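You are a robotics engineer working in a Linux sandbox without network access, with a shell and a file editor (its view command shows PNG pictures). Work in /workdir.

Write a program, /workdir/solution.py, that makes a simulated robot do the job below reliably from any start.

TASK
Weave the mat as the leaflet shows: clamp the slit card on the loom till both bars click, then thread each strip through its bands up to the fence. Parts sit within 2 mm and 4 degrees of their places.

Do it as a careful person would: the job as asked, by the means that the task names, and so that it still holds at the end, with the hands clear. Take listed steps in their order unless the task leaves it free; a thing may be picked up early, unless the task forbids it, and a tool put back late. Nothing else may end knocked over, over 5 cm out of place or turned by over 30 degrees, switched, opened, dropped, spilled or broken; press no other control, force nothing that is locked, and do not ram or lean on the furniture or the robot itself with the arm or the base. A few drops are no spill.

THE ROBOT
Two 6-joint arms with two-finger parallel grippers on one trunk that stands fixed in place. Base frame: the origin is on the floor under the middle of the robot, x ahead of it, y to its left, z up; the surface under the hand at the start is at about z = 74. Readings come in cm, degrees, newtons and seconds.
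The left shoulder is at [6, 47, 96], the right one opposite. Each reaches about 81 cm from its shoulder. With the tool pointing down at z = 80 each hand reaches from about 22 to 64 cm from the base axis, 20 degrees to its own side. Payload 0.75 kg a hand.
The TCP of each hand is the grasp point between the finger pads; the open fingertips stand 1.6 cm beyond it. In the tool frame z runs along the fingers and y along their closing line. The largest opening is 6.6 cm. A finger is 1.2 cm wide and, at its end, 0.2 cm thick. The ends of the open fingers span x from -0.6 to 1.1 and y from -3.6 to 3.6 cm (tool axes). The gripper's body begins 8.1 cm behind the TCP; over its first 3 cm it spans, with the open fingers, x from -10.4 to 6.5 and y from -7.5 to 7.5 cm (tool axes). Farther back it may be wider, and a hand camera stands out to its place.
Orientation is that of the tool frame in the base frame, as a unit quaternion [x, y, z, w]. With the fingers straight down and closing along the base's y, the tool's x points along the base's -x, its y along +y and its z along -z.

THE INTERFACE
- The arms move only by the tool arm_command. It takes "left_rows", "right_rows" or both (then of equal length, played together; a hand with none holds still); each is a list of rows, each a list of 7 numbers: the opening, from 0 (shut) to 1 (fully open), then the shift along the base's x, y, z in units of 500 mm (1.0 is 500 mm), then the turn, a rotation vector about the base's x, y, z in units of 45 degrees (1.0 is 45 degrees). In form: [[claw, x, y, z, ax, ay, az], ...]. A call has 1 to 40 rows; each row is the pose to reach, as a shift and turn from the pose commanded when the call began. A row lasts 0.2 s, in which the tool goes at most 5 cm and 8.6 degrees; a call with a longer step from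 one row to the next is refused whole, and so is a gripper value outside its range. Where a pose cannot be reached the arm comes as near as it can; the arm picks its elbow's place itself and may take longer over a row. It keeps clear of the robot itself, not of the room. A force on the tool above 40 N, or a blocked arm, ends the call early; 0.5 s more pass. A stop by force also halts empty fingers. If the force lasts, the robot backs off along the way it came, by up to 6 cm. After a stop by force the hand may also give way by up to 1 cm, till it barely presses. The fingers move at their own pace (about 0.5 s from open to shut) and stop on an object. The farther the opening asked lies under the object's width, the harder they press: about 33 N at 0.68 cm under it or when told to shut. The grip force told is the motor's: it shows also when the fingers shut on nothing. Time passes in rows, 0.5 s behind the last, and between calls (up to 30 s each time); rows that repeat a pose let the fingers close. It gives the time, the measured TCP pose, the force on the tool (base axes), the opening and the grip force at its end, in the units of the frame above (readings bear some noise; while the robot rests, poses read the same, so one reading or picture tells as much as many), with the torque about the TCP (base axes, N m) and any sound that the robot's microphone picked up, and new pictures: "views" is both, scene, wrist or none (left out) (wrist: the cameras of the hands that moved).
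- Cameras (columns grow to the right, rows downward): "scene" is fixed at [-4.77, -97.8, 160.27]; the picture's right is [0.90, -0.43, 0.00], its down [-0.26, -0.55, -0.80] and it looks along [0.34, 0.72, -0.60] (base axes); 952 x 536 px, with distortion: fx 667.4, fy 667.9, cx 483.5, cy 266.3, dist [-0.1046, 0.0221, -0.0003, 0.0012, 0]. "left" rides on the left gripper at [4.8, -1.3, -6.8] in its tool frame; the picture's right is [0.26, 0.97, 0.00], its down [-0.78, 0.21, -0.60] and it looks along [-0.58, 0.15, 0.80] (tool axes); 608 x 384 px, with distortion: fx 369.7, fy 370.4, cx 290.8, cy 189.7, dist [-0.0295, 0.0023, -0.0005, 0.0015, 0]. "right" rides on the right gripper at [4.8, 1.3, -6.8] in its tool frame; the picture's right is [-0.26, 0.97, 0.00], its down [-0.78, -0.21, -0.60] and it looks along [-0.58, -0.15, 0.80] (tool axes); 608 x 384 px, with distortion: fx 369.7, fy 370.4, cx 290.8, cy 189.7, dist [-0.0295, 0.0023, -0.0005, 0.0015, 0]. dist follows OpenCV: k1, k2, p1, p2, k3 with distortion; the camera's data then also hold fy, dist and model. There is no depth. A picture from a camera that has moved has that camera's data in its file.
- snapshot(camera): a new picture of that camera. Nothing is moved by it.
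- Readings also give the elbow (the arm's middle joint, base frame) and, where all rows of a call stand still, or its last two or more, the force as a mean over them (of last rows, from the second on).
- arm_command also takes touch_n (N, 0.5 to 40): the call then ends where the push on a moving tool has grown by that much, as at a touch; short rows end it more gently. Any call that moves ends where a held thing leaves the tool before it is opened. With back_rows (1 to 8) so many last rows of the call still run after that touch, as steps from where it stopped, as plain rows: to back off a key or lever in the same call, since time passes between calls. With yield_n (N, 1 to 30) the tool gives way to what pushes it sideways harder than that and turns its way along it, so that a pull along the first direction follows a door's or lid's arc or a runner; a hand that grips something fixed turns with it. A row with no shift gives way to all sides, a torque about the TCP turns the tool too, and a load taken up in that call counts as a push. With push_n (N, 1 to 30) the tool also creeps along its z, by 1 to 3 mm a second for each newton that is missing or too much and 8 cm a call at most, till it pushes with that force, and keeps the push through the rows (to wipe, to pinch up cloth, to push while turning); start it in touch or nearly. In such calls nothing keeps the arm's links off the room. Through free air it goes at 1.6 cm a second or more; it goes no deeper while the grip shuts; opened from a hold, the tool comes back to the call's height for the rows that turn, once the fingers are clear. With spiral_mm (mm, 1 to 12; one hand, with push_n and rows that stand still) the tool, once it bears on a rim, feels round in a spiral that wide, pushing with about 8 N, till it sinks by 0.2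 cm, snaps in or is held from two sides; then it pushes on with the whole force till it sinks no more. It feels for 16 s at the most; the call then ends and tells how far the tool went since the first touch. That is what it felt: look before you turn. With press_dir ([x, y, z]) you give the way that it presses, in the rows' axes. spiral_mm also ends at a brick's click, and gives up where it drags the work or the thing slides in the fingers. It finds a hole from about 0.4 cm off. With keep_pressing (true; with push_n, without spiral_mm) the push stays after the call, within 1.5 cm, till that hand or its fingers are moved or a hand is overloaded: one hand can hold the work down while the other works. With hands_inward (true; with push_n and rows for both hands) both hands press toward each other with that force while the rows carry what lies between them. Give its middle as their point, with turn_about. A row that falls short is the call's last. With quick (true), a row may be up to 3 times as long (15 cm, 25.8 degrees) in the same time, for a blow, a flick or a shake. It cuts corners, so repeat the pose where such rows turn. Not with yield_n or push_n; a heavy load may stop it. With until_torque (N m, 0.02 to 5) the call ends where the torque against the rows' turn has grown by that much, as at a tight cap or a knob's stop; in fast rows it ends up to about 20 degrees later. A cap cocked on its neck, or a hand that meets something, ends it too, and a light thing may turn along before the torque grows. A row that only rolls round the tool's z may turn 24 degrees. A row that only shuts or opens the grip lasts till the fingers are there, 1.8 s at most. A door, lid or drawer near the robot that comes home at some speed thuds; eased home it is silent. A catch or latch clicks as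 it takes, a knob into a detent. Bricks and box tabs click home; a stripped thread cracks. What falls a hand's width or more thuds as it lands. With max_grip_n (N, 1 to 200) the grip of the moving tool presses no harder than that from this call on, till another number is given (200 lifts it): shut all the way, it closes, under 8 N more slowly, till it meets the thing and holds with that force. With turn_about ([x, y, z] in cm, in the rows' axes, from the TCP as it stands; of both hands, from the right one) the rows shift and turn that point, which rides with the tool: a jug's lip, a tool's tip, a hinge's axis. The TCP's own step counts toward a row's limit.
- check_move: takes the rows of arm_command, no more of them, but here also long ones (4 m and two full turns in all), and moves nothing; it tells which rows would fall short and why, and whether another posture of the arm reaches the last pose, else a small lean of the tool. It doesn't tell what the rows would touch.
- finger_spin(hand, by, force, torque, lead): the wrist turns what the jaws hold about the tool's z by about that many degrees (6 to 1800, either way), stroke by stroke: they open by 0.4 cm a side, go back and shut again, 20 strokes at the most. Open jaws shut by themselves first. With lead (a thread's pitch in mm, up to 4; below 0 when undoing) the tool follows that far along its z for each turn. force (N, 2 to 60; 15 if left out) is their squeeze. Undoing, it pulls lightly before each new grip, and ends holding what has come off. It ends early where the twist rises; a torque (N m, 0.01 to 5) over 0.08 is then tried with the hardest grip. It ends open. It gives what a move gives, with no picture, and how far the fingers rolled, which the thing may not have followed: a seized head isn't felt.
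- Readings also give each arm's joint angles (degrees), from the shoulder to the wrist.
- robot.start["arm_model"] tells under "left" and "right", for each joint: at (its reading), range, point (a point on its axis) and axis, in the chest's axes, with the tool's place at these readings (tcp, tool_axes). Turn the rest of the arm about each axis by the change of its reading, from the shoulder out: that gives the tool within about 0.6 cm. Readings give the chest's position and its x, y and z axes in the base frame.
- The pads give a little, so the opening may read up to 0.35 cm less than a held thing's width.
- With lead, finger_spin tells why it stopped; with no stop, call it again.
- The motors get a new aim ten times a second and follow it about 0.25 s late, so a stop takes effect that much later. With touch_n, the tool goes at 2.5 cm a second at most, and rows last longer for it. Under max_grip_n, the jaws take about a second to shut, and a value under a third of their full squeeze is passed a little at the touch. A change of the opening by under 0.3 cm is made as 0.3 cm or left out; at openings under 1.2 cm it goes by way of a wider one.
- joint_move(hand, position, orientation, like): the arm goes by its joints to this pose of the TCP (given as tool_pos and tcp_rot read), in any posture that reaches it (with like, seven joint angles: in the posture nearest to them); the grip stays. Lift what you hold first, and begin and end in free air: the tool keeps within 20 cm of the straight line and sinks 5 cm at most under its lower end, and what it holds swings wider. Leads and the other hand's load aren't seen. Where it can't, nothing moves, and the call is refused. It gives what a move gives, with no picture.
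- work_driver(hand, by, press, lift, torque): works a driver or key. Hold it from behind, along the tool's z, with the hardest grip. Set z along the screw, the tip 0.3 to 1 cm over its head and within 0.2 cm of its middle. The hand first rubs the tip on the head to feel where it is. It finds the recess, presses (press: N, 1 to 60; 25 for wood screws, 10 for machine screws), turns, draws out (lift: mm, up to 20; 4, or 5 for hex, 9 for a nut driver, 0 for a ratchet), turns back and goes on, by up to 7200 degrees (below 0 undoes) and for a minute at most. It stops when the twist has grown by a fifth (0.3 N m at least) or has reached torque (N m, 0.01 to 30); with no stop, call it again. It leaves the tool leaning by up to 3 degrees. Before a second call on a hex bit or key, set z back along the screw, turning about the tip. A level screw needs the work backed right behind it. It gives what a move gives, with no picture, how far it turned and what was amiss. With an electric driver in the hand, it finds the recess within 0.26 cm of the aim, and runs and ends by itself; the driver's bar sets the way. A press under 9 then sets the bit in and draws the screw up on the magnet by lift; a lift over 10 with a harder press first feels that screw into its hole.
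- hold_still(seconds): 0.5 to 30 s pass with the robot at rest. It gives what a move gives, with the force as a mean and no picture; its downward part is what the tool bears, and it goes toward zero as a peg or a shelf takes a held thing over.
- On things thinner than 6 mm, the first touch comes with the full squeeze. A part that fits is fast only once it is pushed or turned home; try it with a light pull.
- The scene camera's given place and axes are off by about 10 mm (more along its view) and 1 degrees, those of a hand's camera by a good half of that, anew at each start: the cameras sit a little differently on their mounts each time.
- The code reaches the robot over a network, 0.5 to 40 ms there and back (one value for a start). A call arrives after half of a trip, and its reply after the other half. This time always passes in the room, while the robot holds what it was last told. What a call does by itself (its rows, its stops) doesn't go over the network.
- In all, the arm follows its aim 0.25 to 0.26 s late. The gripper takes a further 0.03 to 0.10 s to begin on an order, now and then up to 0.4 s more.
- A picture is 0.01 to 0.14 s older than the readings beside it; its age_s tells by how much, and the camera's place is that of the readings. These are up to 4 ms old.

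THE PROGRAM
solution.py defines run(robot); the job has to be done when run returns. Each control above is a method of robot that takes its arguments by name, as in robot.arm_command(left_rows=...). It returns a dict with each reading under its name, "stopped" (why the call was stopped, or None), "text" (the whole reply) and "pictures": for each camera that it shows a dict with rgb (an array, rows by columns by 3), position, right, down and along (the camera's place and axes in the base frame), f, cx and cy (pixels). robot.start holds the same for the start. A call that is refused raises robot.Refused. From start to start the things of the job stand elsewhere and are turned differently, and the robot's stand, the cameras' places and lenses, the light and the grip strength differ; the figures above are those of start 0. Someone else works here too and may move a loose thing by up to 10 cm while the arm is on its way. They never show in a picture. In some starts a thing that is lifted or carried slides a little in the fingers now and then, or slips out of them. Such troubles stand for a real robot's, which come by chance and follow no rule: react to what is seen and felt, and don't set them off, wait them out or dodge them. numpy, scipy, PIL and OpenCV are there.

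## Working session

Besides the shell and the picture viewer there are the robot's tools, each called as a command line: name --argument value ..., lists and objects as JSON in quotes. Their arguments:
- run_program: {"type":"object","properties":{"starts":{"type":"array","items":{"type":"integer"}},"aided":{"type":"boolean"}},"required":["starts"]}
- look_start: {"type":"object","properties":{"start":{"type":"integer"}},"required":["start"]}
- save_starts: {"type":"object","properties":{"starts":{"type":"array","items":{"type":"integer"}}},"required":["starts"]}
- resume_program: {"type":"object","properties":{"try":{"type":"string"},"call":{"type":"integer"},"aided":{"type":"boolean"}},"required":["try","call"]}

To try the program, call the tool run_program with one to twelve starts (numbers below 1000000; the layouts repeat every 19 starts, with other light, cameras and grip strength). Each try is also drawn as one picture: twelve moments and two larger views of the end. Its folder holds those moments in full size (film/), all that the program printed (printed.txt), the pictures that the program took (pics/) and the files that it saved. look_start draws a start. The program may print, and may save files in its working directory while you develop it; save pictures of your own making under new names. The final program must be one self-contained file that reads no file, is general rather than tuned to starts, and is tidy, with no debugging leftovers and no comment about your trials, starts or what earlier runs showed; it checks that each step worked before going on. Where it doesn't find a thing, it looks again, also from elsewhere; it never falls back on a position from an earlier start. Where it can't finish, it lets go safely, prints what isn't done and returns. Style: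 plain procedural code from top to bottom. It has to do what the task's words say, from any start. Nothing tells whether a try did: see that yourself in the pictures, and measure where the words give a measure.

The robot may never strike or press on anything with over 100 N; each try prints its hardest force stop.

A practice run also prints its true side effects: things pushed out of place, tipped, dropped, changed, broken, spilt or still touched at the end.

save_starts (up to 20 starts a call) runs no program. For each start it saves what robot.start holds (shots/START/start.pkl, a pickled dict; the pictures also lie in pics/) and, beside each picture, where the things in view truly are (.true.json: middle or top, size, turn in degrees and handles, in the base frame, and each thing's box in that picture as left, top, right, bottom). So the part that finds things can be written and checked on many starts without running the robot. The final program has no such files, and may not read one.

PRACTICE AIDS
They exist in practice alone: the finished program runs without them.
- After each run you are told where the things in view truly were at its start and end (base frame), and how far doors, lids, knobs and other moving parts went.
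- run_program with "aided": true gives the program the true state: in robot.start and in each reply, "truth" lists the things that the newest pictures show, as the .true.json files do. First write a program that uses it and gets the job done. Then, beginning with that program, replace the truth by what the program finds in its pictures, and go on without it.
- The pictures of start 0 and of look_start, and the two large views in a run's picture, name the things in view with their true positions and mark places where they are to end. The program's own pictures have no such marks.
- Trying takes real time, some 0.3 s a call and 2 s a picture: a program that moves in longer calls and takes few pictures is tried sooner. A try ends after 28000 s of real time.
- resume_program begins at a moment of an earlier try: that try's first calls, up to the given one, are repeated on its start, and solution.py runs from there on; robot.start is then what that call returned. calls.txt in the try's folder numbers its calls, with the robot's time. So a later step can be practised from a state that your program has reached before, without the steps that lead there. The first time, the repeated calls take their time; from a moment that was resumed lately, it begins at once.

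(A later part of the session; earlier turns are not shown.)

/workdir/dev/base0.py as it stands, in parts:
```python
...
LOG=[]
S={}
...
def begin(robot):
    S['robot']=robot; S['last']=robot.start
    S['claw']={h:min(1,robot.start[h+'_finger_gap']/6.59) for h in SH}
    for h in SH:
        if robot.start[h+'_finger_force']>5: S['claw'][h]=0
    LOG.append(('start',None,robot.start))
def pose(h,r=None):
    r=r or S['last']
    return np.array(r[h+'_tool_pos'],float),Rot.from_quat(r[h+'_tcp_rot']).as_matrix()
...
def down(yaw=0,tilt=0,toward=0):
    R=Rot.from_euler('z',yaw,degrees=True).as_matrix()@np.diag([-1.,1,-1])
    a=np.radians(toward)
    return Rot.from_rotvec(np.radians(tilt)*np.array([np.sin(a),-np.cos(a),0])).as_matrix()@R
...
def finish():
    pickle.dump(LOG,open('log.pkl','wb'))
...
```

View /workdir/my/a.png

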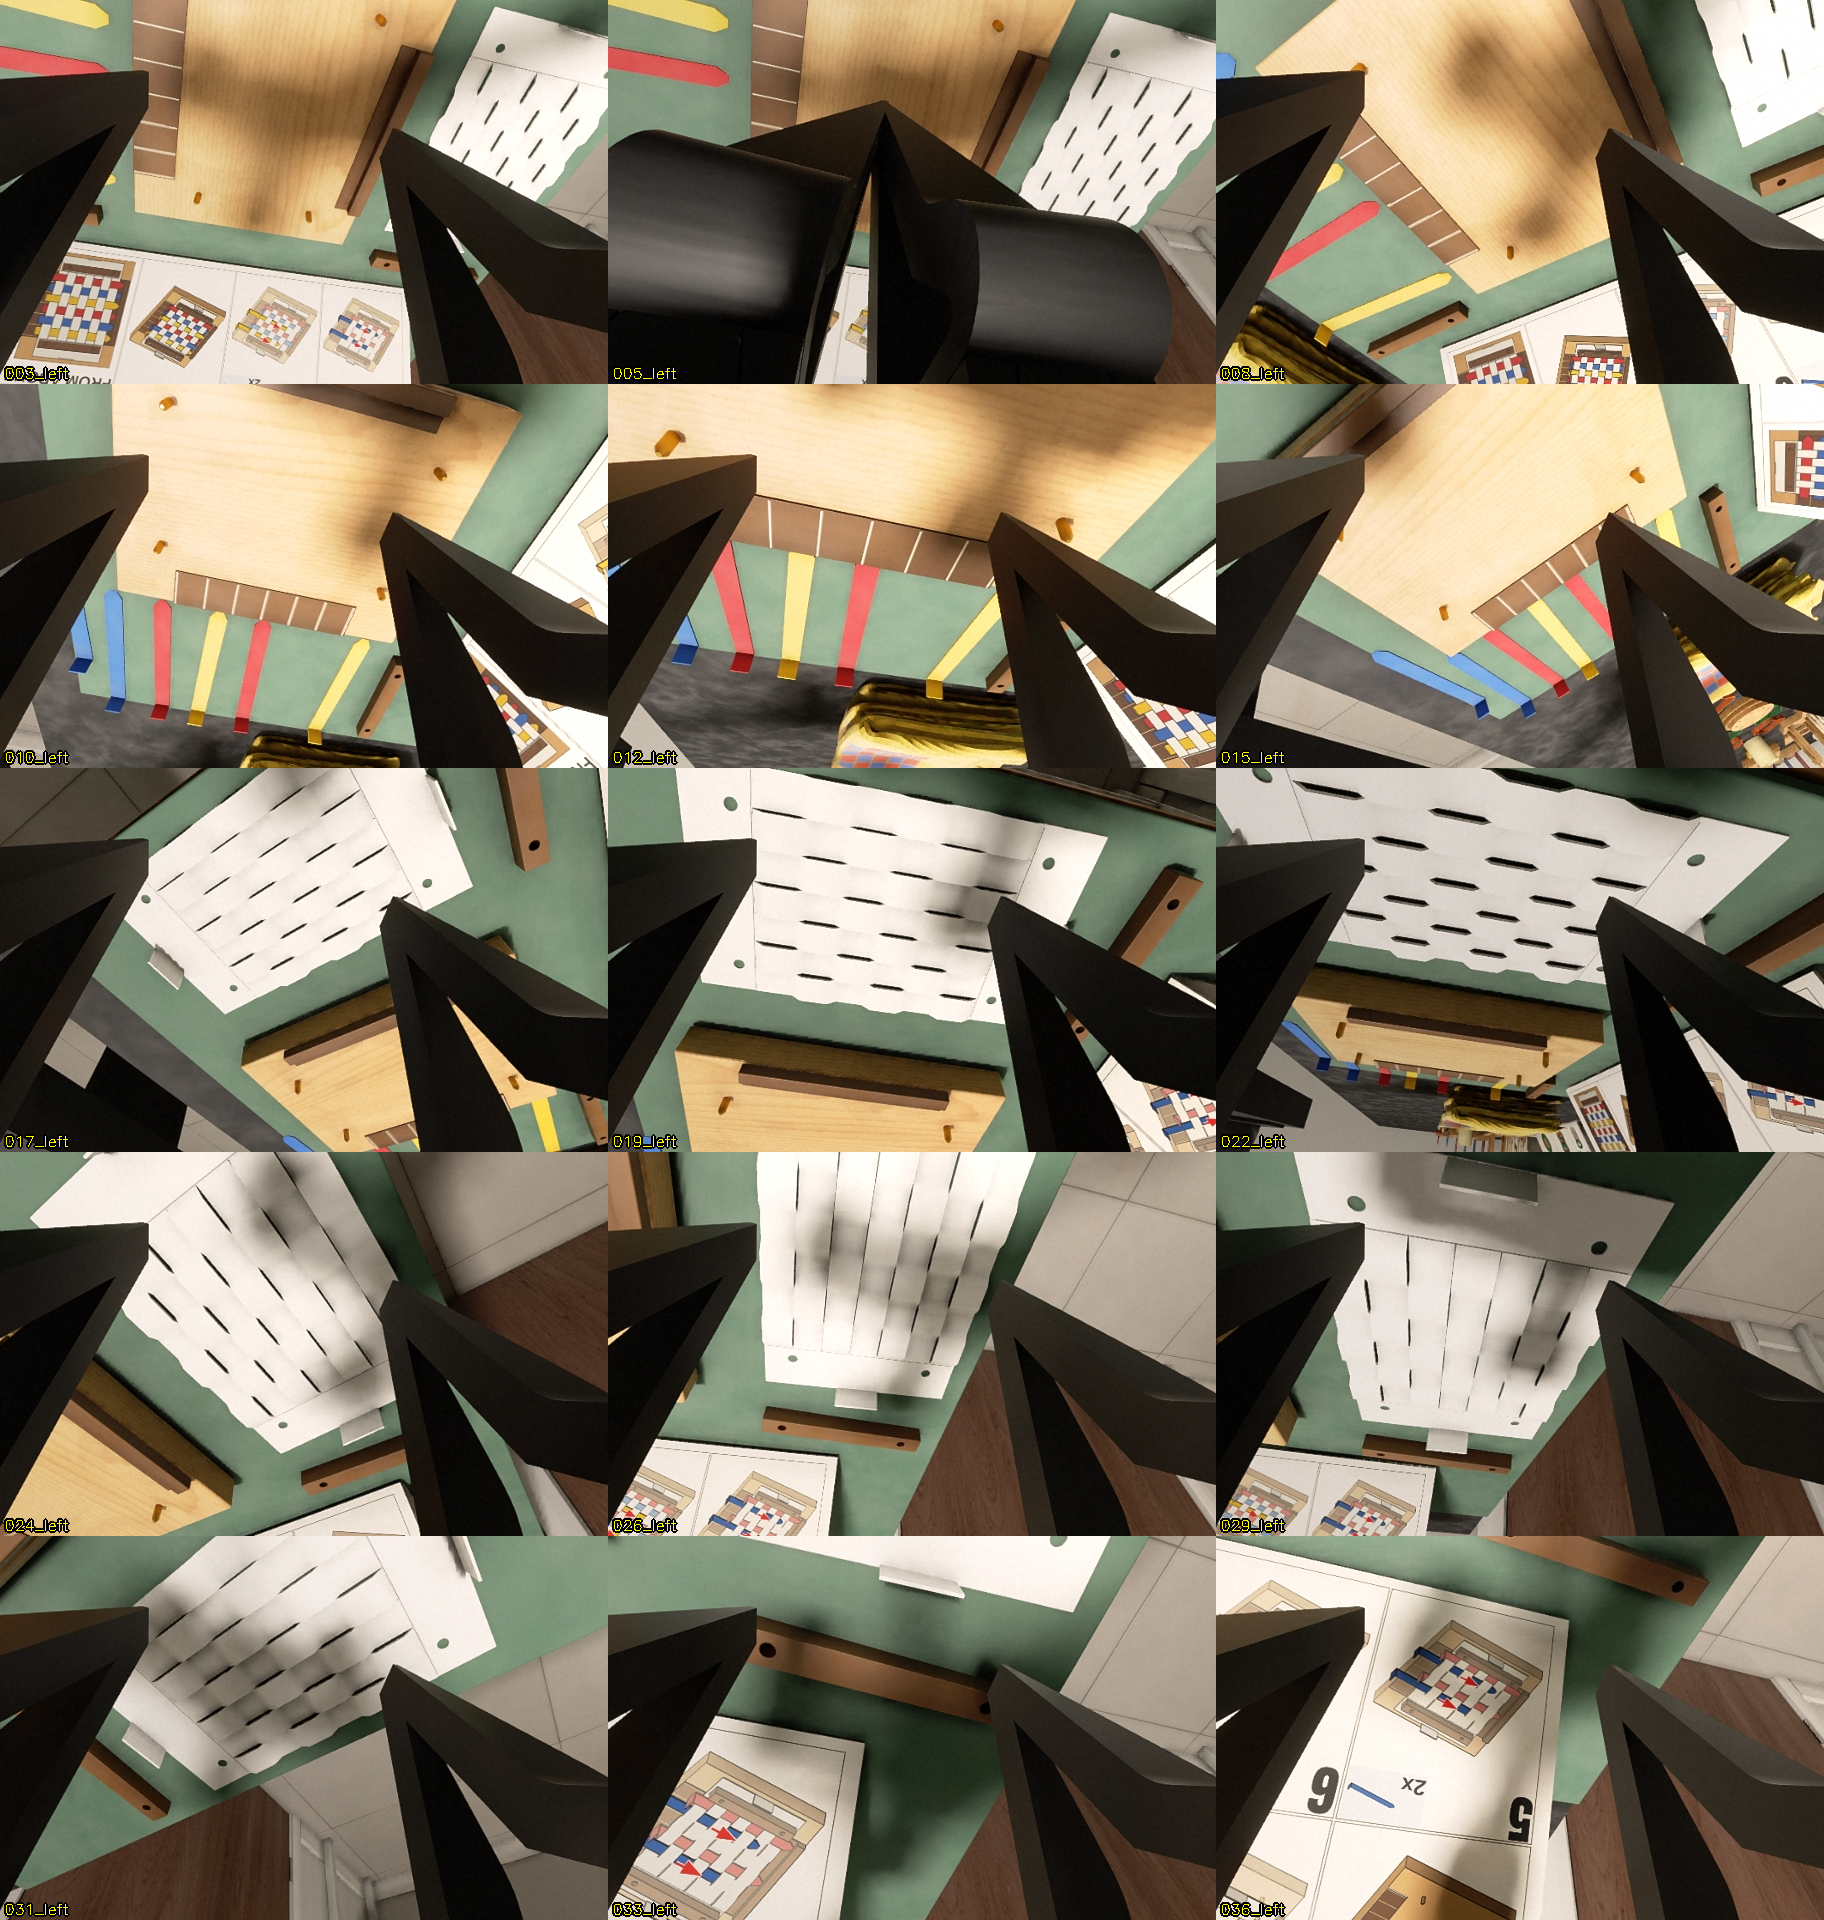

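View /workdir/my/b.png

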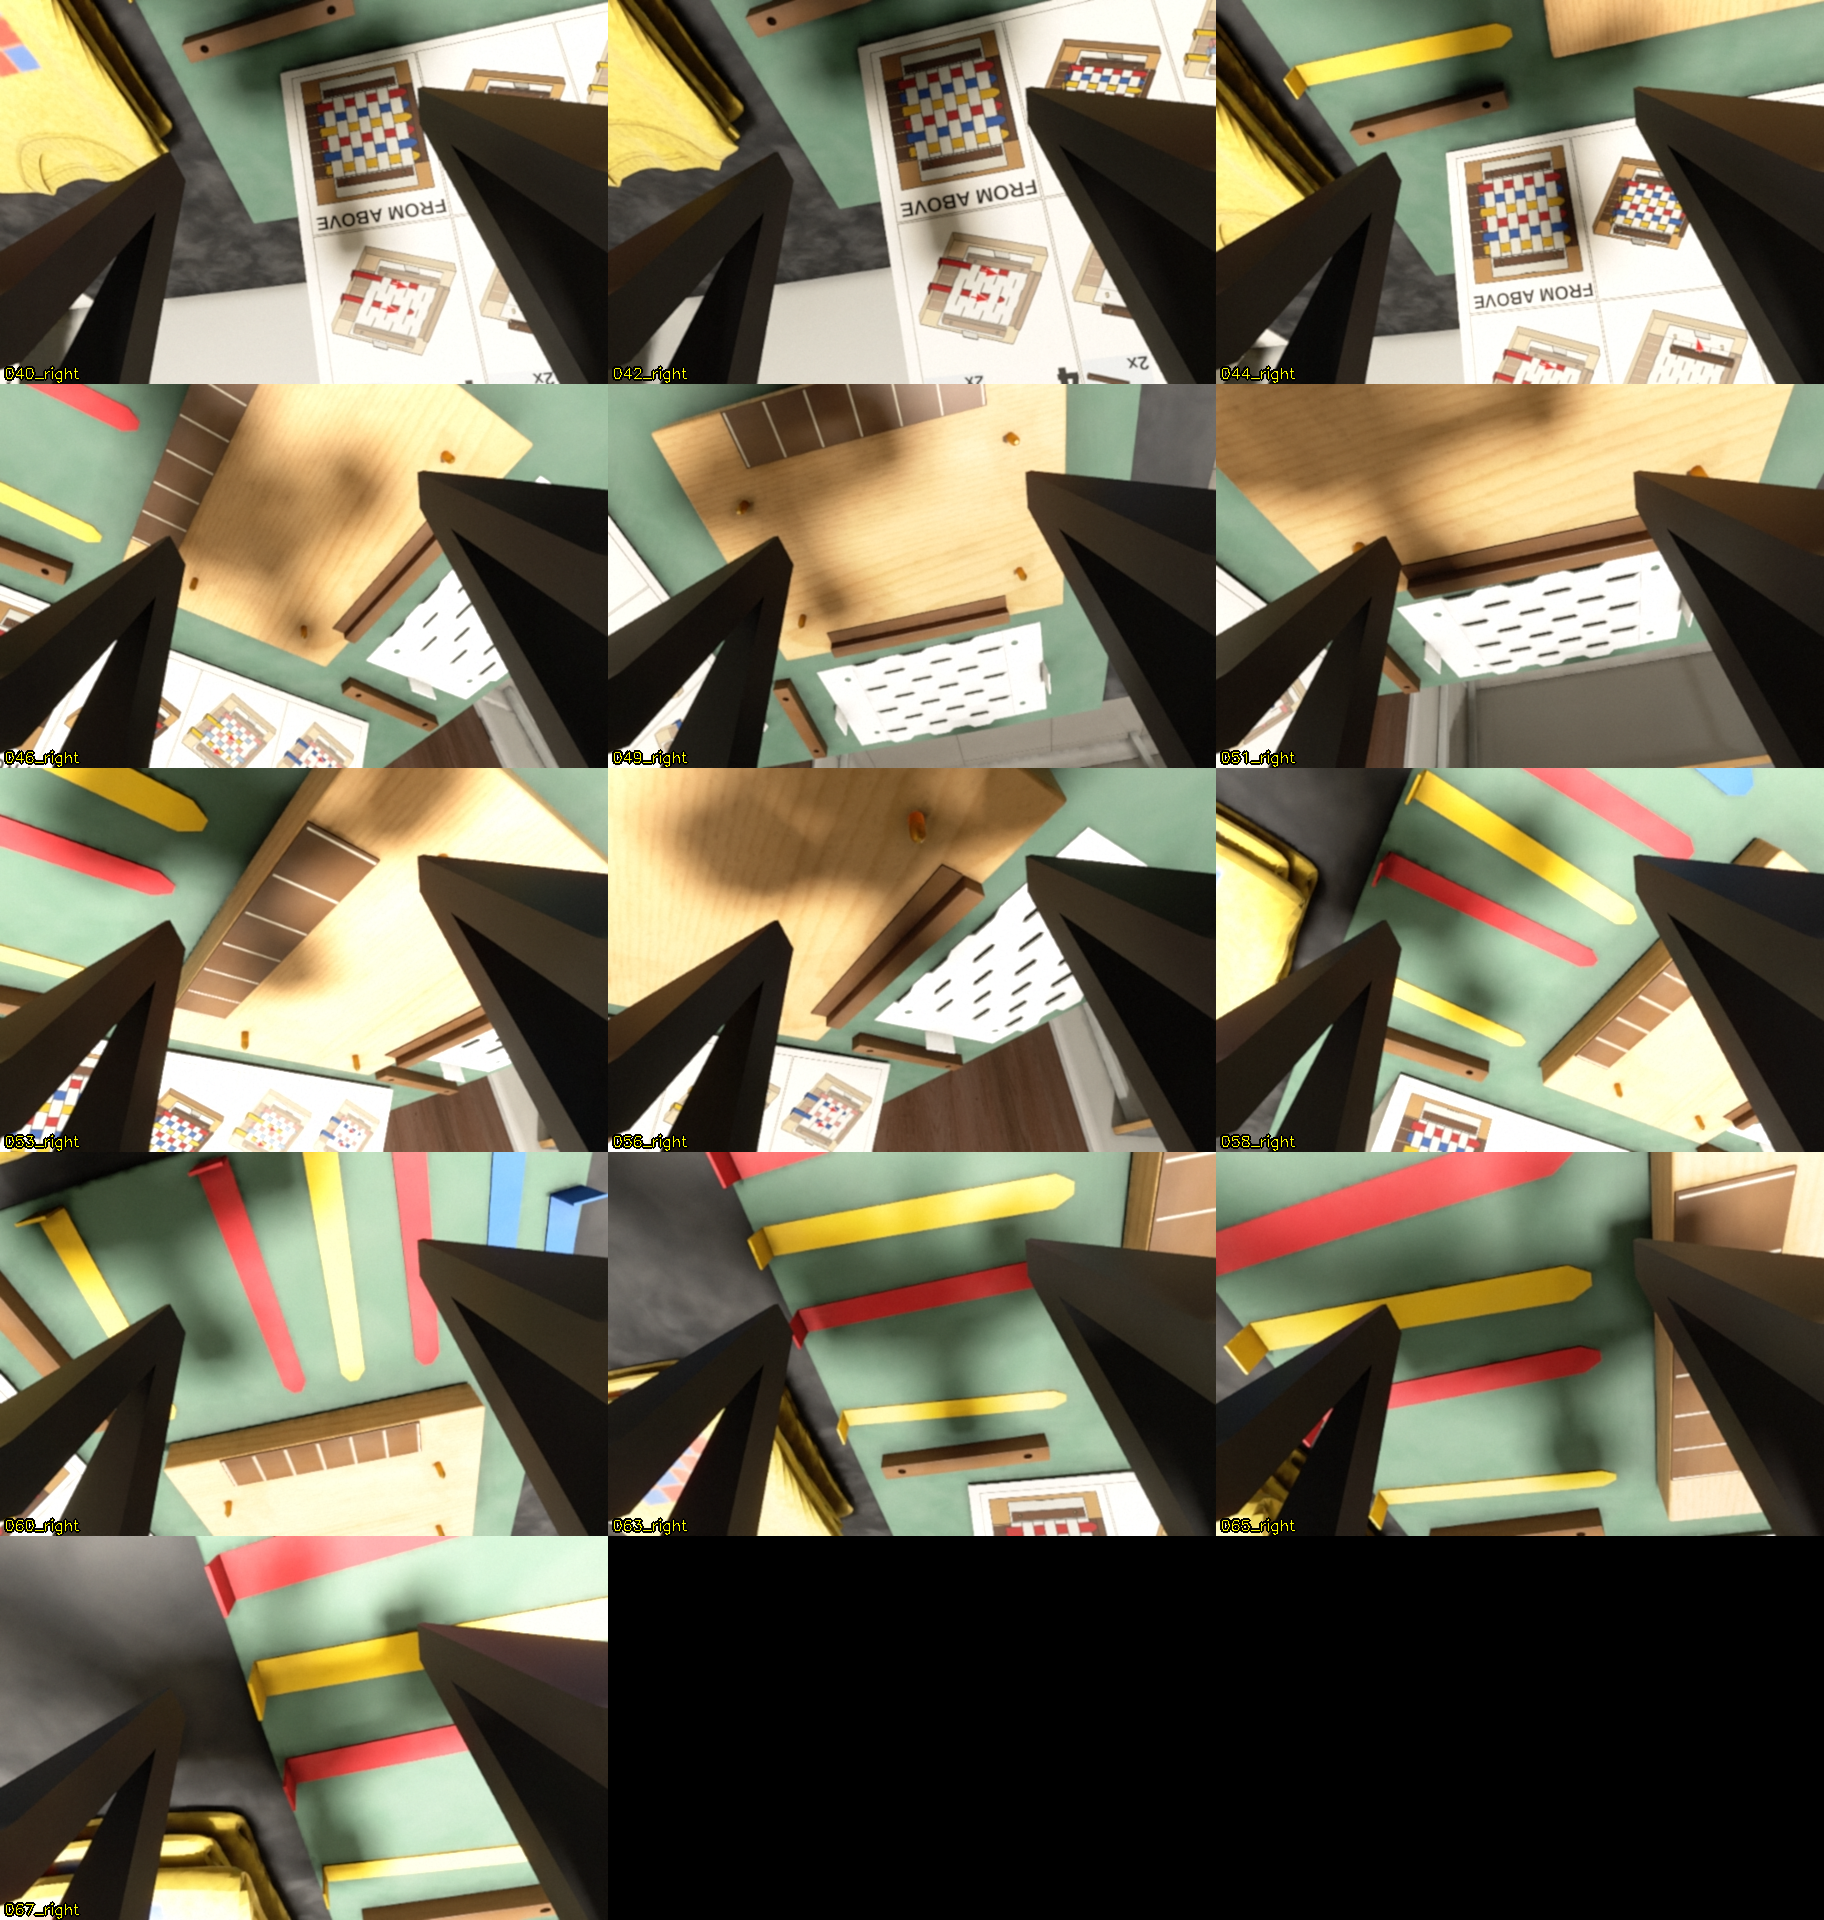

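```bash
cd /workdir; cat > crop.py <<'E'
import sys,cv2,numpy as np
# crop.py out scale file x0 y0 x1 y1 [file ...]
out=sys.argv[1]; sc=float(sys.argv[2]); a=sys.argv[3:]; ims=[]
while a:
    f=a[0]; x0,y0,x1,y1=map(int,a[1:5]); a=a[5:]
    im=cv2.resize(cv2.imread(f)[y0:y1,x0:x1],None,fx=sc,fy=sc,interpolation=cv2.INTER_CUBIC)
    ims.append(im)
H=max(i.shape[0] for i in ims)
cv2.imwrite(out,np.hstack([np.pad(i,((0,H-i.shape[0]),(0,4),(0,0))) for i in ims]))
E
P=runs/002_start7/pics
python3 crop.py my/a.png 5 $P/042_right.png 260 20 430 200 $P/036_left.png 150 70 340 230; python3 -c "
import cv2; cv2.imwrite('my/a.png',cv2.imread('my/a.png')[::-1,::-1])"
python3 crop.py my/b.png 5 $P/022_left.png 60 0 300 130 $P/056_right.png 280 30 400 160
```

```text
(no output)
```

View /workdir/my/a.png

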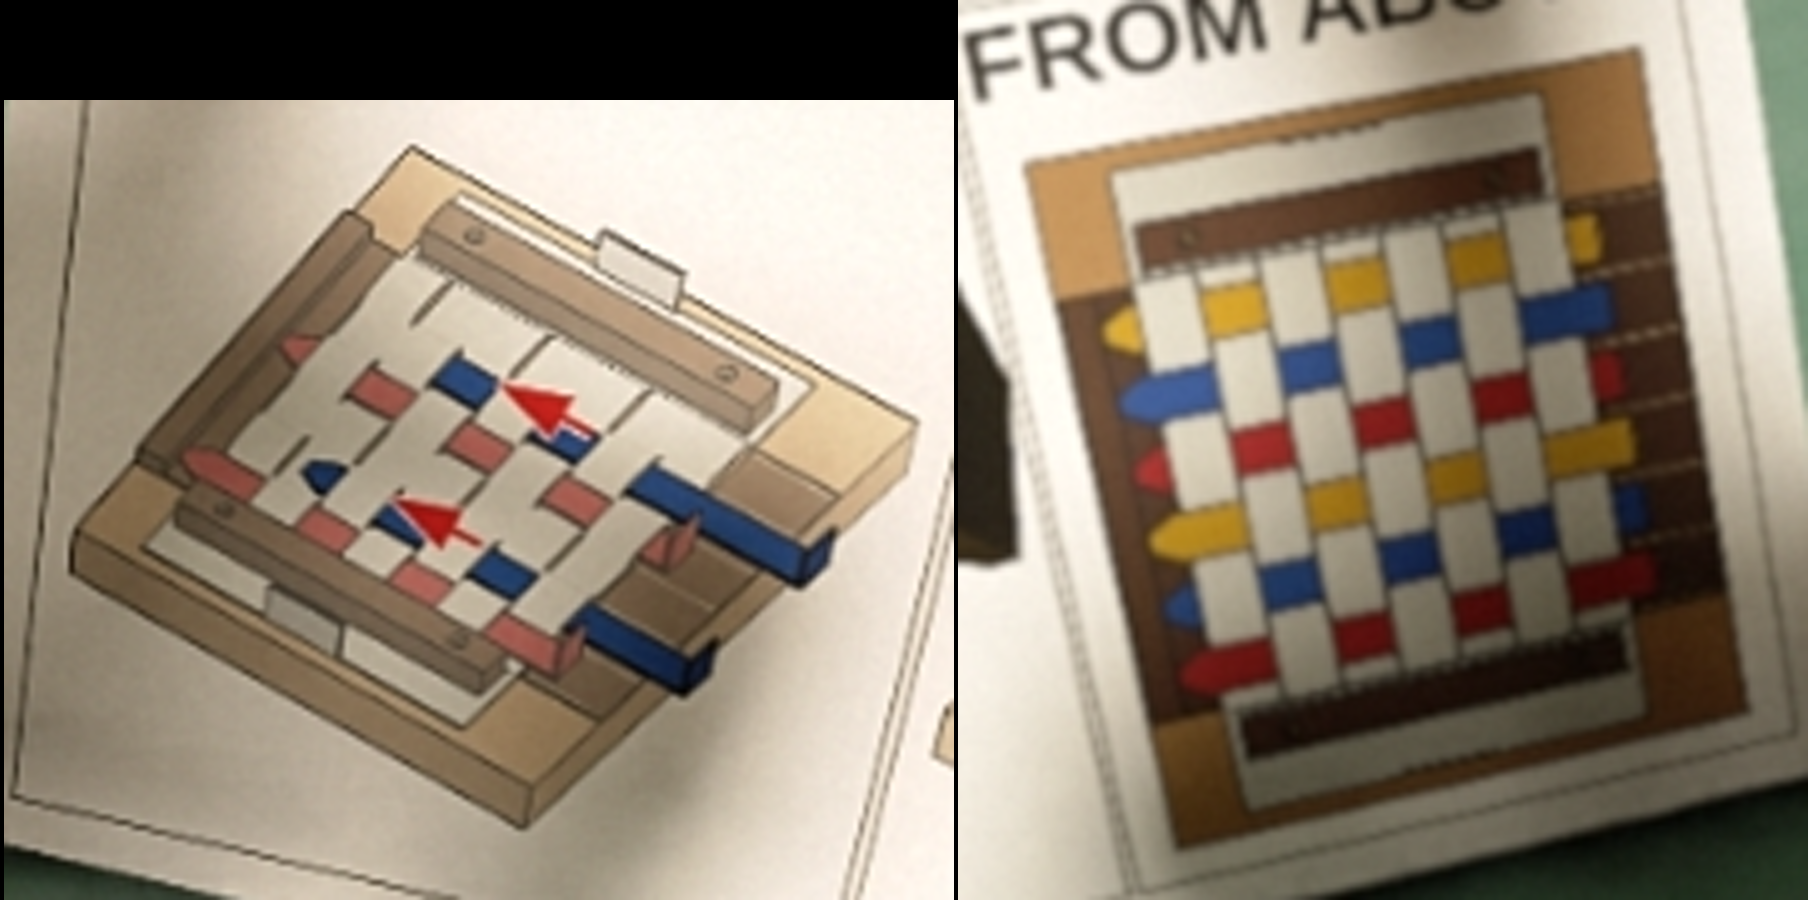

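View /workdir/my/b.png

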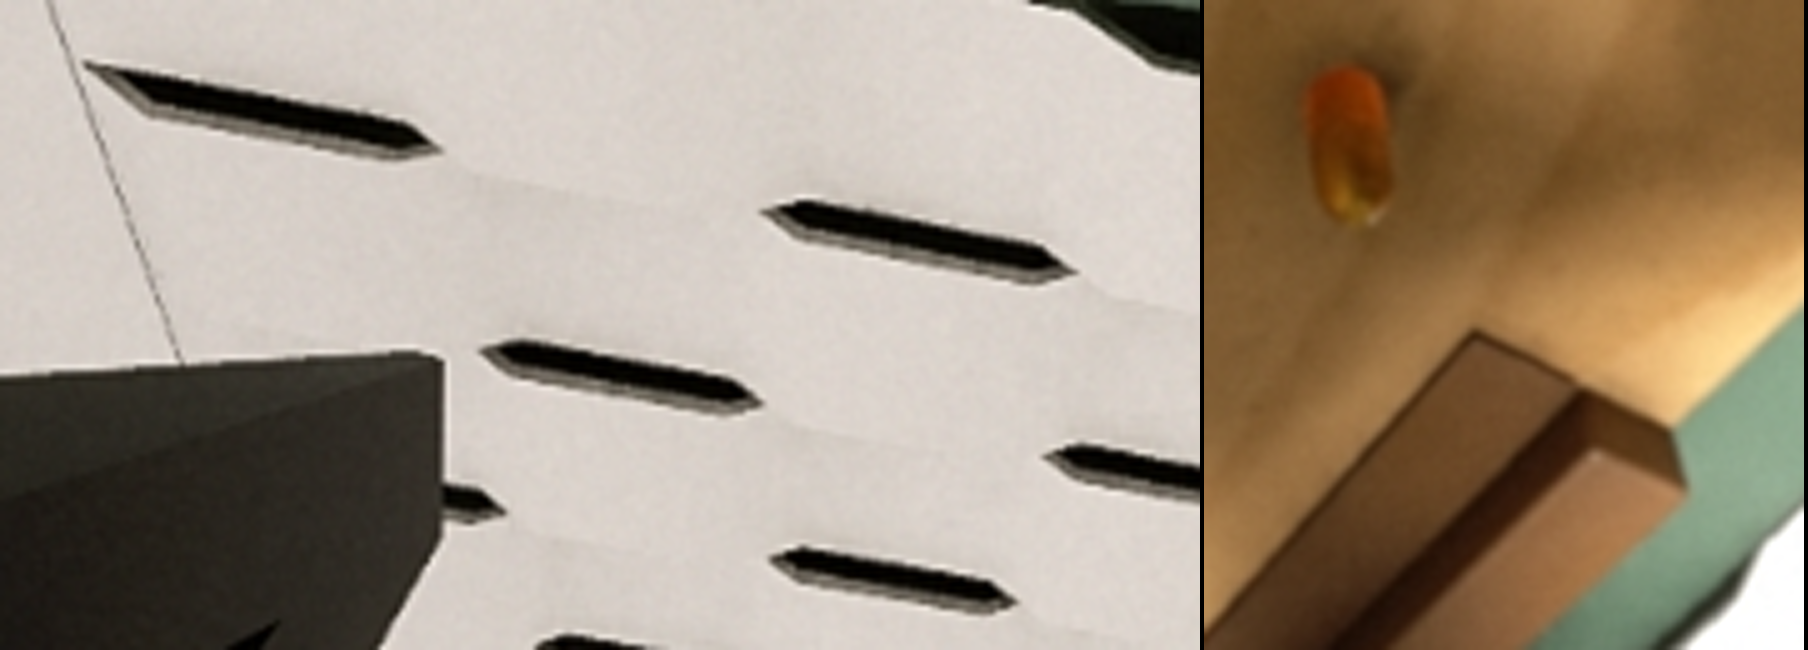

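```bash
cd /workdir; cat > dev/kin.py <<'E'
import numpy as np
from scipy.spatial.transform import Rotation as Rot
SH={'left':np.array([6,47,96.]),'right':np.array([6,-47,96.])}
def rx(a): c,s=np.cos(a),np.sin(a); return np.array([[1,0,0],[0,c,-s],[0,s,c]])
def ry(a): c,s=np.cos(a),np.sin(a); return np.array([[c,0,s],[0,1,0],[-s,0,c]])
def rz(a): c,s=np.cos(a),np.sin(a); return np.array([[c,-s,0],[s,c,0],[0,0,1]])
E
cat > t1.py <<'E'
import pickle,sys; sys.path.insert(0,'dev')
from kin import *
np.set_printoptions(precision=3,suppress=True,linewidth=200)
L=pickle.load(open('runs/002_start7/log.pkl','rb'))
for tag,kw,r in L:
    if 'short' in r['text'] or 'reach' in r['text']: print([l for l in r['text'].split('\n') if 'short' in l or 'reach' in l], [k for k in r if not k.startswith(('left','right'))])
for s in (0,1,2,3):
  m=pickle.load(open(f'shots/{s}/start.pkl','rb'))['arm_model']
  for h in ('left','right'):
    M=m[h]; P=np.array(M['point']+[M['tcp']]); A=np.array(M['axis']); T=np.array(M['tool_axes'])
    for j in range(7):
        if j==2: continue
        R=Rot.from_rotvec(-A[j]/np.linalg.norm(A[j])*np.radians(M['at'][j]-(90 if j==3 else 0))).as_matrix()
        P[j+1:]=(P[j+1:]-P[j])@R.T+P[j]; A[j+1:]=A[j+1:]@R.T; T=T@R.T
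    print(h,P[[3,5,7]].ravel(),A[[0,1,3,4,5,6]].ravel().round(1),T.ravel())
E
python3 t1.py
```

```text
['left hand out of reach, approached as far as the arm can: row 4 (row 4: the arm is stretched; short by 2.6 cm and 3.0 degrees)'] ['stopped', 'text', 'time', 'chest position', 'chest axes', 'truth', 'pictures']
['right hand out of reach, approached as far as the arm can: row 11 (row 11: the arm is stretched; short by 1.9 cm and 1.0 degrees)'] ['stopped', 'text', 'time', 'chest position', 'chest axes', 'truth', 'pictures']
['right hand out of reach, approached as far as the arm can: row 2 (row 2: the arm is stretched; short by 1.7 cm and 1.0 degrees)'] ['stopped', 'text', 'time', 'chest position', 'chest axes', 'truth', 'pictures']
['right hand out of reach, approached as far as the arm can: row 3 (row 3: the arm is stretched; short by 1.0 cm and 1.0 degrees)'] ['stopped', 'text', 'time', 'chest position', 'chest axes', 'truth', 'pictures']
['right hand out of reach, approached as far as the arm can: row 5 (row 5: joint 2 at its end (1 is at the shoulder); short by 2.7 cm and 4.0 degrees)'] ['stopped', 'text', 'time', 'chest position', 'chest axes', 'truth', 'pictures']
left [11.956 46.999 29.996 41.961 46.993 29.997 61.936 46.993 30.002] [ 0.  0. -1.  0.  1.  0.  0.  1. -0. -1.  0.  0.  0.  1.  0. -1.  0.  0.] [ 0.001 -0.001 -1.     0.     1.    -0.001  1.    -0.     0.001]
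right [ 11.963 -47.001  29.996  41.96  -47.006  29.997  61.935 -47.003  30.001] [ 0.  0.  1.  0.  1.  0.  0.  1. -0.  1. -0. -0.  0.  1.  0.  1. -0. -0.] [ 0.001  0.001 -1.     0.     1.     0.001  1.    -0.     0.001]
left [11.954 46.999 29.994 41.961 46.995 29.99  61.937 47.002 29.995] [ 0.  0. -1.  0.  1.  0.  0.  1.  0. -1.  0.  0. -0.  1. -0. -1. -0.  0.] [ 0.001 -0.001 -1.    -0.     1.    -0.001  1.     0.     0.001]
right [ 11.953 -47.001  30.004  41.955 -47.     29.993  61.929 -47.     30.002] [ 0.  0.  1. -0.  1.  0. -0.  1. -0.  1. -0. -0.  0.  1.  0.  1. -0. -0.] [ 0.001  0.001 -1.     0.     1.     0.001  1.    -0.     0.001]
left [11.957 47.    29.995 41.958 47.001 30.002 61.934 47.002 29.997] [ 0.  0. -1. -0.  1.  0. -0.  1.  0. -1. -0.  0. -0.  1. -0. -1. -0.  0.] [ 0.001 -0.001 -1.     0.     1.    -0.001  1.     0.     0.001]
right [ 11.958 -47.     29.997  41.951 -47.001  30.001  61.925 -47.001  30.014] [ 0.  0.  1. -0.  1.  0. -0.  1.  0.  1.  0.  0. -0.  1.  0.  1.  0. -0.] [ 0.001  0.001 -1.    -0.     1.     0.001  1.     0.     0.001]
left [11.955 46.995 29.997 41.951 47.    30.001 61.925 47.001 30.012] [ 0.  0. -1.  0.  1.  0.  0.  1.  0. -1.  0. -0.  0.  1.  0. -1. -0. -0.] [ 0.001 -0.001 -1.     0.     1.    -0.001  1.     0.     0.001]
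right [ 11.952 -46.997  30.003  41.958 -47.001  29.997  61.933 -46.998  30.004] [ 0.  0.  1. -0.  1.  0. -0.  1.  0.  1. -0.  0.  0.  1.  0.  1.  0.  0.] [ 0.001  0.001 -1.    -0.     1.     0.001  1.     0.     0.001]
```

```bash
cd /workdir; cat >> dev/kin.py <<'E'
UPPER=np.array([5.955,0,30.]); FORE=30.; HAND=19.975
SIGN={'left':np.array([-1,1,1,-1,1,-1.]),'right':np.ones(6)}
def fk(h,q,full=False):
    R0=rz(q[0]); R1=R0@ry(q[1]); e=SH[h]+R1@UPPER; R2=R1@ry(q[2]); w=e+FORE*R2[:,0]
    R3=R2@rx(q[3]); R4=R3@ry(q[4]); R=R4@rx(q[5])@ry(np.pi/2); p=w+HAND*R[:,2]
    if not full: return p,R
    ax=np.array([[0,0,1.],R0[:,1],R0[:,1],R2[:,0],R3[:,1],R4[:,0]]); pt=np.array([SH[h],SH[h],e,w,w,w])
    return p,R,np.vstack([np.cross(ax,p-pt).T,ax.T]),e,w
def ik(h,p,R):
    w=p-HAND*R[:,2]-SH[h]; q0=np.arctan2(w[1],w[0]); r=np.hypot(w[0],w[1]); d=np.hypot(r,w[2])
    U=np.linalg.norm(UPPER); b=np.arctan2(UPPER[0],UPPER[2])
    if d>U+FORE: return None
    a=np.arccos((U*U+d*d-FORE**2)/(2*U*d)); q1=np.arctan2(r,w[2])-a-b
    q2=np.pi-np.arccos((U*U+FORE**2-d*d)/(2*U*FORE))+b-np.pi/2
    M=(rz(q0)@ry(q1+q2)).T@R@ry(-np.pi/2)
    return np.array([q0,q1,q2,np.arctan2(M[1,0],-M[2,0]),np.arccos(np.clip(M[0,0],-1,1)),np.arctan2(M[0,1],M[0,2])])
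def qread(h,r):
    a=np.array(r[h+'_joint angles'])[[0,1,3,4,5,6]]-[0,0,90,0,0,0]
    return np.radians(a)*SIGN[h]
def rpose(h,r):
    return np.array(r[h+'_tool_pos'],float),Rot.from_quat(r[h+'_tcp_rot']).as_matrix()
E
cat > t1.py <<'E'
import pickle,sys; sys.path.insert(0,'dev')
from kin import *
np.set_printoptions(precision=2,suppress=True,linewidth=200)
L=pickle.load(open('runs/002_start7/log.pkl','rb'))
for tag,kw,r in L[:24]:
    if 'time' not in r: continue
    for h in ('left','right'):
        p,R=rpose(h,r); q=qread(h,r); print(h,fk(h,q)[0]-p,np.degrees(ik(h,p,R)-q),p,end=' | ')
    print()
E
python3 t1.py
cat > dev/e2.py <<'E'
CMD={}
def qmove(h,qs,tag,hold=0,**kw):
    p0,R0=CMD[h]; rows=[]
    for q in qs:
        p,R=fk(h,q); rows.append([S['claw'][h]]+list((p-p0)/50)+list(np.degrees(Rot.from_matrix(R@R0.T).as_rotvec())/45))
    rows+=[rows[-1]]*hold
    CMD[h]=(p,R)
    r=S['robot'].arm_command(**{h+'_rows':rows},**kw); S['last']=r; LOG.append((tag,dict(h=h,q=np.array(qs[-1])),r))
    if r['stopped']: print(tag,r['stopped'])
    return r
def run(robot):
    begin(robot)
    rng=np.random.default_rng(0)
    try:
        for h in SH: CMD[h]=pose(h)
        for h,p,R in (('left',[40,25,92],down(0,10,0)),('right',[45,-20,90],down(0,10,0))):
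            q0=ik(h,*CMD[h]); q=ik(h,np.array(p,float),R)
            qmove(h,[q0+(q-q0)*k/14 for k in range(1,15)],'go',hold=3)
            r=robot.hold_still(seconds=3); LOG.append(('hold',dict(h=h,q=q.copy()),r))
            step=np.radians([.2,.2,.2,.5,.5,.5])
            for s in [1]*8+[-1]*14+[1]*10:
                q=q+s*step; qmove(h,[q],'sweep',hold=2)
            r=robot.hold_still(seconds=5); LOG.append(('hold',dict(h=h,q=q.copy()),r))
            for i in range(30):
                q=q+rng.normal(size=6)*step*3; qmove(h,[q],'rand',hold=i%2*2)
    finally:
        finish()
E
cat dev/base0.py dev/kin.py dev/e2.py > solution.py
```

```text
left [-0.   -0.   -0.01] [-0.02 -0.   -0.01  0.05  0.01  0.01] [ 33.88  10.14 104.49] | right [-0.01  0.02  0.03] [-0.05  0.09 -0.06  0.06  0.1  -0.08] [ 42.08 -30.5  105.82] | 
left [ 0.01 -0.03 -0.01] [ 0.   -0.09  0.13  0.04 -0.08 -0.06] [ 33.95  10.18 104.49] | right [ 0.    0.01 -0.04] [-0.01 -0.05 -0.01 -0.02  0.02 -0.02] [ 35.03 -34.75 100.17] | 
left [-0.05 -0.04 -0.03] [ 0.05 -0.07  0.08  0.04 -0.06 -0.03] [37.59  1.66 95.85] | right [ 0.   -0.   -0.02] [ 0.01 -0.04 -0.01 -0.02  0.    0.  ] [ 34.97 -34.76 100.11] | 
left [ 0.04 -0.01 -0.01] [-0.03 -0.16  0.28  0.   -0.16 -0.05] [37.41  1.02 95.89] | right [-0.04 -0.01 -0.01] [ 0.01  0.04 -0.06 -0.02 -0.02 -0.01] [ 34.96 -34.77 100.1 ] | 
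left [-0.05 -0.03  0.02] [ 0.07  0.04 -0.02 -0.02 -0.01  0.03] [39.25  6.19 92.14] | right [-0.03 -0.   -0.  ] [-0.    0.02 -0.02 -0.02 -0.04 -0.02] [ 34.95 -34.78 100.09] | 
left [ 0.   -0.03  0.  ] [ 0.04 -0.11  0.2  -0.04 -0.15 -0.08] [43.6   9.93 93.47] | right [-0.01  0.01 -0.  ] [-0.01 -0.02  0.02 -0.02 -0.04 -0.02] [ 34.93 -34.79 100.09] | 
left [-0.03  0.04 -0.04] [-0.    0.   -0.07 -0.01 -0.06 -0.04] [45.13  1.89 84.89] | right [-0.04 -0.   -0.05] [-0.02 -0.05 -0.05 -0.02 -0.05 -0.03] [ 34.92 -34.8  100.09] | 
left [ 0.04 -0.    0.07] [-0.03 -0.02  0.17  0.02 -0.18 -0.02] [45.41 11.68 91.18] | right [-0.01 -0.04 -0.01] [ 0.06 -0.03  0.    0.   -0.08  0.16] [ 34.92 -34.81 100.11] | 
left [-0.03 -0.01 -0.04] [ 0.05  0.04 -0.15 -0.06  0.14 -0.05] [48.98 30.38 91.17] | right [-0.04 -0.04 -0.02] [ 0.03 -0.04 -0.    0.   -0.15  0.13] [ 34.91 -34.83 100.07] | 
left [-0.02  0.04 -0.01] [ 0.04  0.05 -0.09 -0.18  0.05 -0.03] [44.46 30.38 87.09] | right [-0.03 -0.03  0.04] [ 0.03  0.02  0.05  0.   -0.18  0.13] [ 34.89 -34.84 100.06] | 
left [ 0.03 -0.01  0.02] [ 0.06  0.06 -0.01 -0.1   0.14  0.06] [45.64 32.21 81.89] | right [-0.02 -0.02  0.04] [-0.01  0.07  0.01  0.05 -0.07  0.08] [ 34.88 -34.85 100.06] | 
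left [ 0.01  0.   -0.01] [-0.01 -0.01  0.    0.01  0.03  0.  ] [40.38 28.08 86.39] | right [-0.02 -0.01 -0.01] [-0.02  0.04 -0.07  0.05  0.03  0.07] [ 34.87 -34.86 100.06] | 
left [0.03 0.01 0.01] [-0.03 -0.01  0.05  0.   -0.01 -0.01] [40.32 23.3  88.3 ] | right [-0.01 -0.   -0.  ] [-0.03  0.02 -0.03  0.05  0.01  0.06] [ 34.86 -34.87 100.05] | 
```

run_program --starts '[7,2]' --aided true

```text
start 7: the program ran to its end; ended at 157 s after 130 calls; force stops 0; side effects: none; picture: runs/003_start7/film.png
truly, at the start (base frame, cm): slit card middle [45.5, 24.6, 75.9], turned -88.0 degrees; red card strip middle [46.4, -17.6, 75.9], turned -88.0 degrees; blue card strip middle [32.0, -17.6, 75.9], turned -90.0 degrees; yellow card strip middle [56.0, -17.6, 75.9], turned -92.0 degrees; red card strip middle [36.8, -17.6, 75.9], turned -88.0 degrees; blue card strip middle [28.3, -11.6, 75.9], turned -87.0 degrees; yellow card strip middle [41.6, -17.6, 75.9], turned -92.0 degrees; clamp bar middle [61.0, 24.6, 75.6], turned -93.0 degrees; clamp bar middle [61.0, -17.4, 75.6], turned -87.0 degrees; weaving loom middle [45.5, 3.1, 76.9], turned -90.0 degrees; yellow painting t-shirt middle [58.2, -37.5, 79.2], its own corners (two of the hem, then the upper outer ends) [[69.2, -35.0, 79.5], [68.9, -42.5, 78.9], [61.0, -44.2, 79.1], [61.2, -31.2, 79.2]], the middle of its top edge [69.3, -37.3, 79.1], 28% lying open; folded yellow t-shirt middle [59.0, -38.4, 77.1], turned -89.0 degrees; folded yellow t-shirt middle [60.0, -38.0, 75.0], turned -91.0 degrees; weaving board middle [56.5, 3.6, 74.4], turned -90.0 degrees; white wavy ring middle [54.0, -56.8, 74.5], turned -38.0 degrees
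truly, at the end (base frame, cm): slit card middle [45.5, 24.6, 75.9], turned -88.0 degrees; red card strip middle [46.4, -17.6, 75.9], turned -88.0 degrees; blue card strip middle [32.0, -17.6, 75.9], turned -90.0 degrees; yellow card strip middle [56.0, -17.6, 75.9], turned -92.0 degrees; red card strip middle [36.8, -17.6, 75.9], turned -88.0 degrees; blue card strip middle [28.3, -11.6, 75.9], turned -87.0 degrees; yellow card strip middle [41.6, -17.6, 75.9], turned -92.0 degrees; clamp bar middle [61.0, 24.6, 75.6], turned -93.0 degrees; clamp bar middle [61.0, -17.4, 75.6], turned -87.0 degrees; weaving loom middle [45.5, 3.1, 76.9], turned -90.0 degrees; weaving board middle [56.5, 3.6, 74.4], turned -90.0 degrees; yellow painting t-shirt middle [58.2, -37.5, 79.2], its own corners (two of the hem, then the upper outer ends) [[69.2, -35.0, 79.5], [68.9, -42.5, 78.9], [61.0, -44.2, 79.1], [61.2, -31.2, 79.2]], the middle of its top edge [69.3, -37.3, 79.1], 28% lying open; folded yellow t-shirt middle [59.0, -38.4, 77.1], turned -89.0 degrees; mat leaflet middle [74.9, 3.6, 88.2], turned -90.0 degrees; folded yellow t-shirt middle [60.0, -38.0, 75.0], turned -91.0 degrees

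start 2: the program ran to its end; ended at 155 s after 130 calls; force stops 0; side effects: none; picture: runs/003_start2/film.png
truly, at the start (base frame, cm): slit card middle [55.5, 19.6, 75.9], turned -88.0 degrees; red card strip middle [56.4, -22.6, 75.9], turned -88.0 degrees; blue card strip middle [42.0, -22.6, 75.9], turned -90.0 degrees; yellow card strip middle [66.0, -22.6, 75.9], turned -92.0 degrees; red card strip middle [46.8, -22.6, 75.9], turned -88.0 degrees; blue card strip middle [61.2, -22.6, 75.9], turned -90.0 degrees; yellow card strip middle [34.7, -16.7, 75.0], turned 100.0 degrees; clamp bar middle [71.0, 19.6, 75.6], turned -93.0 degrees; clamp bar middle [71.0, -22.4, 75.6], turned -87.0 degrees; weaving loom middle [55.5, -1.9, 76.9], turned -90.0 degrees; yellow painting t-shirt middle [68.2, -42.5, 79.2], its own corners (two of the hem, then the upper outer ends) [[79.2, -40.0, 79.5], [78.9, -47.5, 78.9], [71.0, -49.2, 79.1], [71.2, -36.2, 79.2]], the middle of its top edge [79.3, -42.3, 79.1], 28% lying open; folded yellow t-shirt middle [69.0, -43.4, 77.1], turned -89.0 degrees; folded yellow t-shirt middle [70.0, -43.0, 75.0], turned -91.0 degrees; weaving board middle [66.5, -1.4, 74.4], turned -90.0 degrees; white wavy ring middle [64.0, -61.8, 74.5], turned -38.0 degrees
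truly, at the end (base frame, cm): slit card middle [55.5, 19.6, 75.9], turned -88.0 degrees; red card strip middle [56.4, -22.6, 75.9], turned -88.0 degrees; blue card strip middle [42.0, -22.6, 75.9], turned -90.0 degrees; yellow card strip middle [66.0, -22.6, 75.9], turned -92.0 degrees; red card strip middle [46.8, -22.6, 75.9], turned -88.0 degrees; blue card strip middle [61.2, -22.6, 75.9], turned -90.0 degrees; yellow card strip middle [34.7, -16.7, 75.0], turned 100.0 degrees; clamp bar middle [71.0, 19.6, 75.6], turned -93.0 degrees; clamp bar middle [71.0, -22.4, 75.6], turned -87.0 degrees; weaving loom middle [55.5, -1.9, 76.9], turned -90.0 degrees; weaving board middle [66.5, -1.4, 74.4], turned -90.0 degrees; mat leaflet middle [84.9, -1.4, 88.2], turned -90.0 degrees; yellow painting t-shirt middle [68.2, -42.5, 79.2], its own corners (two of the hem, then the upper outer ends) [[79.2, -40.0, 79.5], [78.9, -47.5, 78.9], [71.0, -49.2, 79.1], [71.2, -36.2, 79.2]], the middle of its top edge [79.3, -42.3, 79.1], 28% lying open; folded yellow t-shirt middle [69.0, -43.4, 77.1], turned -89.0 degrees; folded yellow t-shirt middle [70.0, -43.0, 75.0], turned -91.0 degrees
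```

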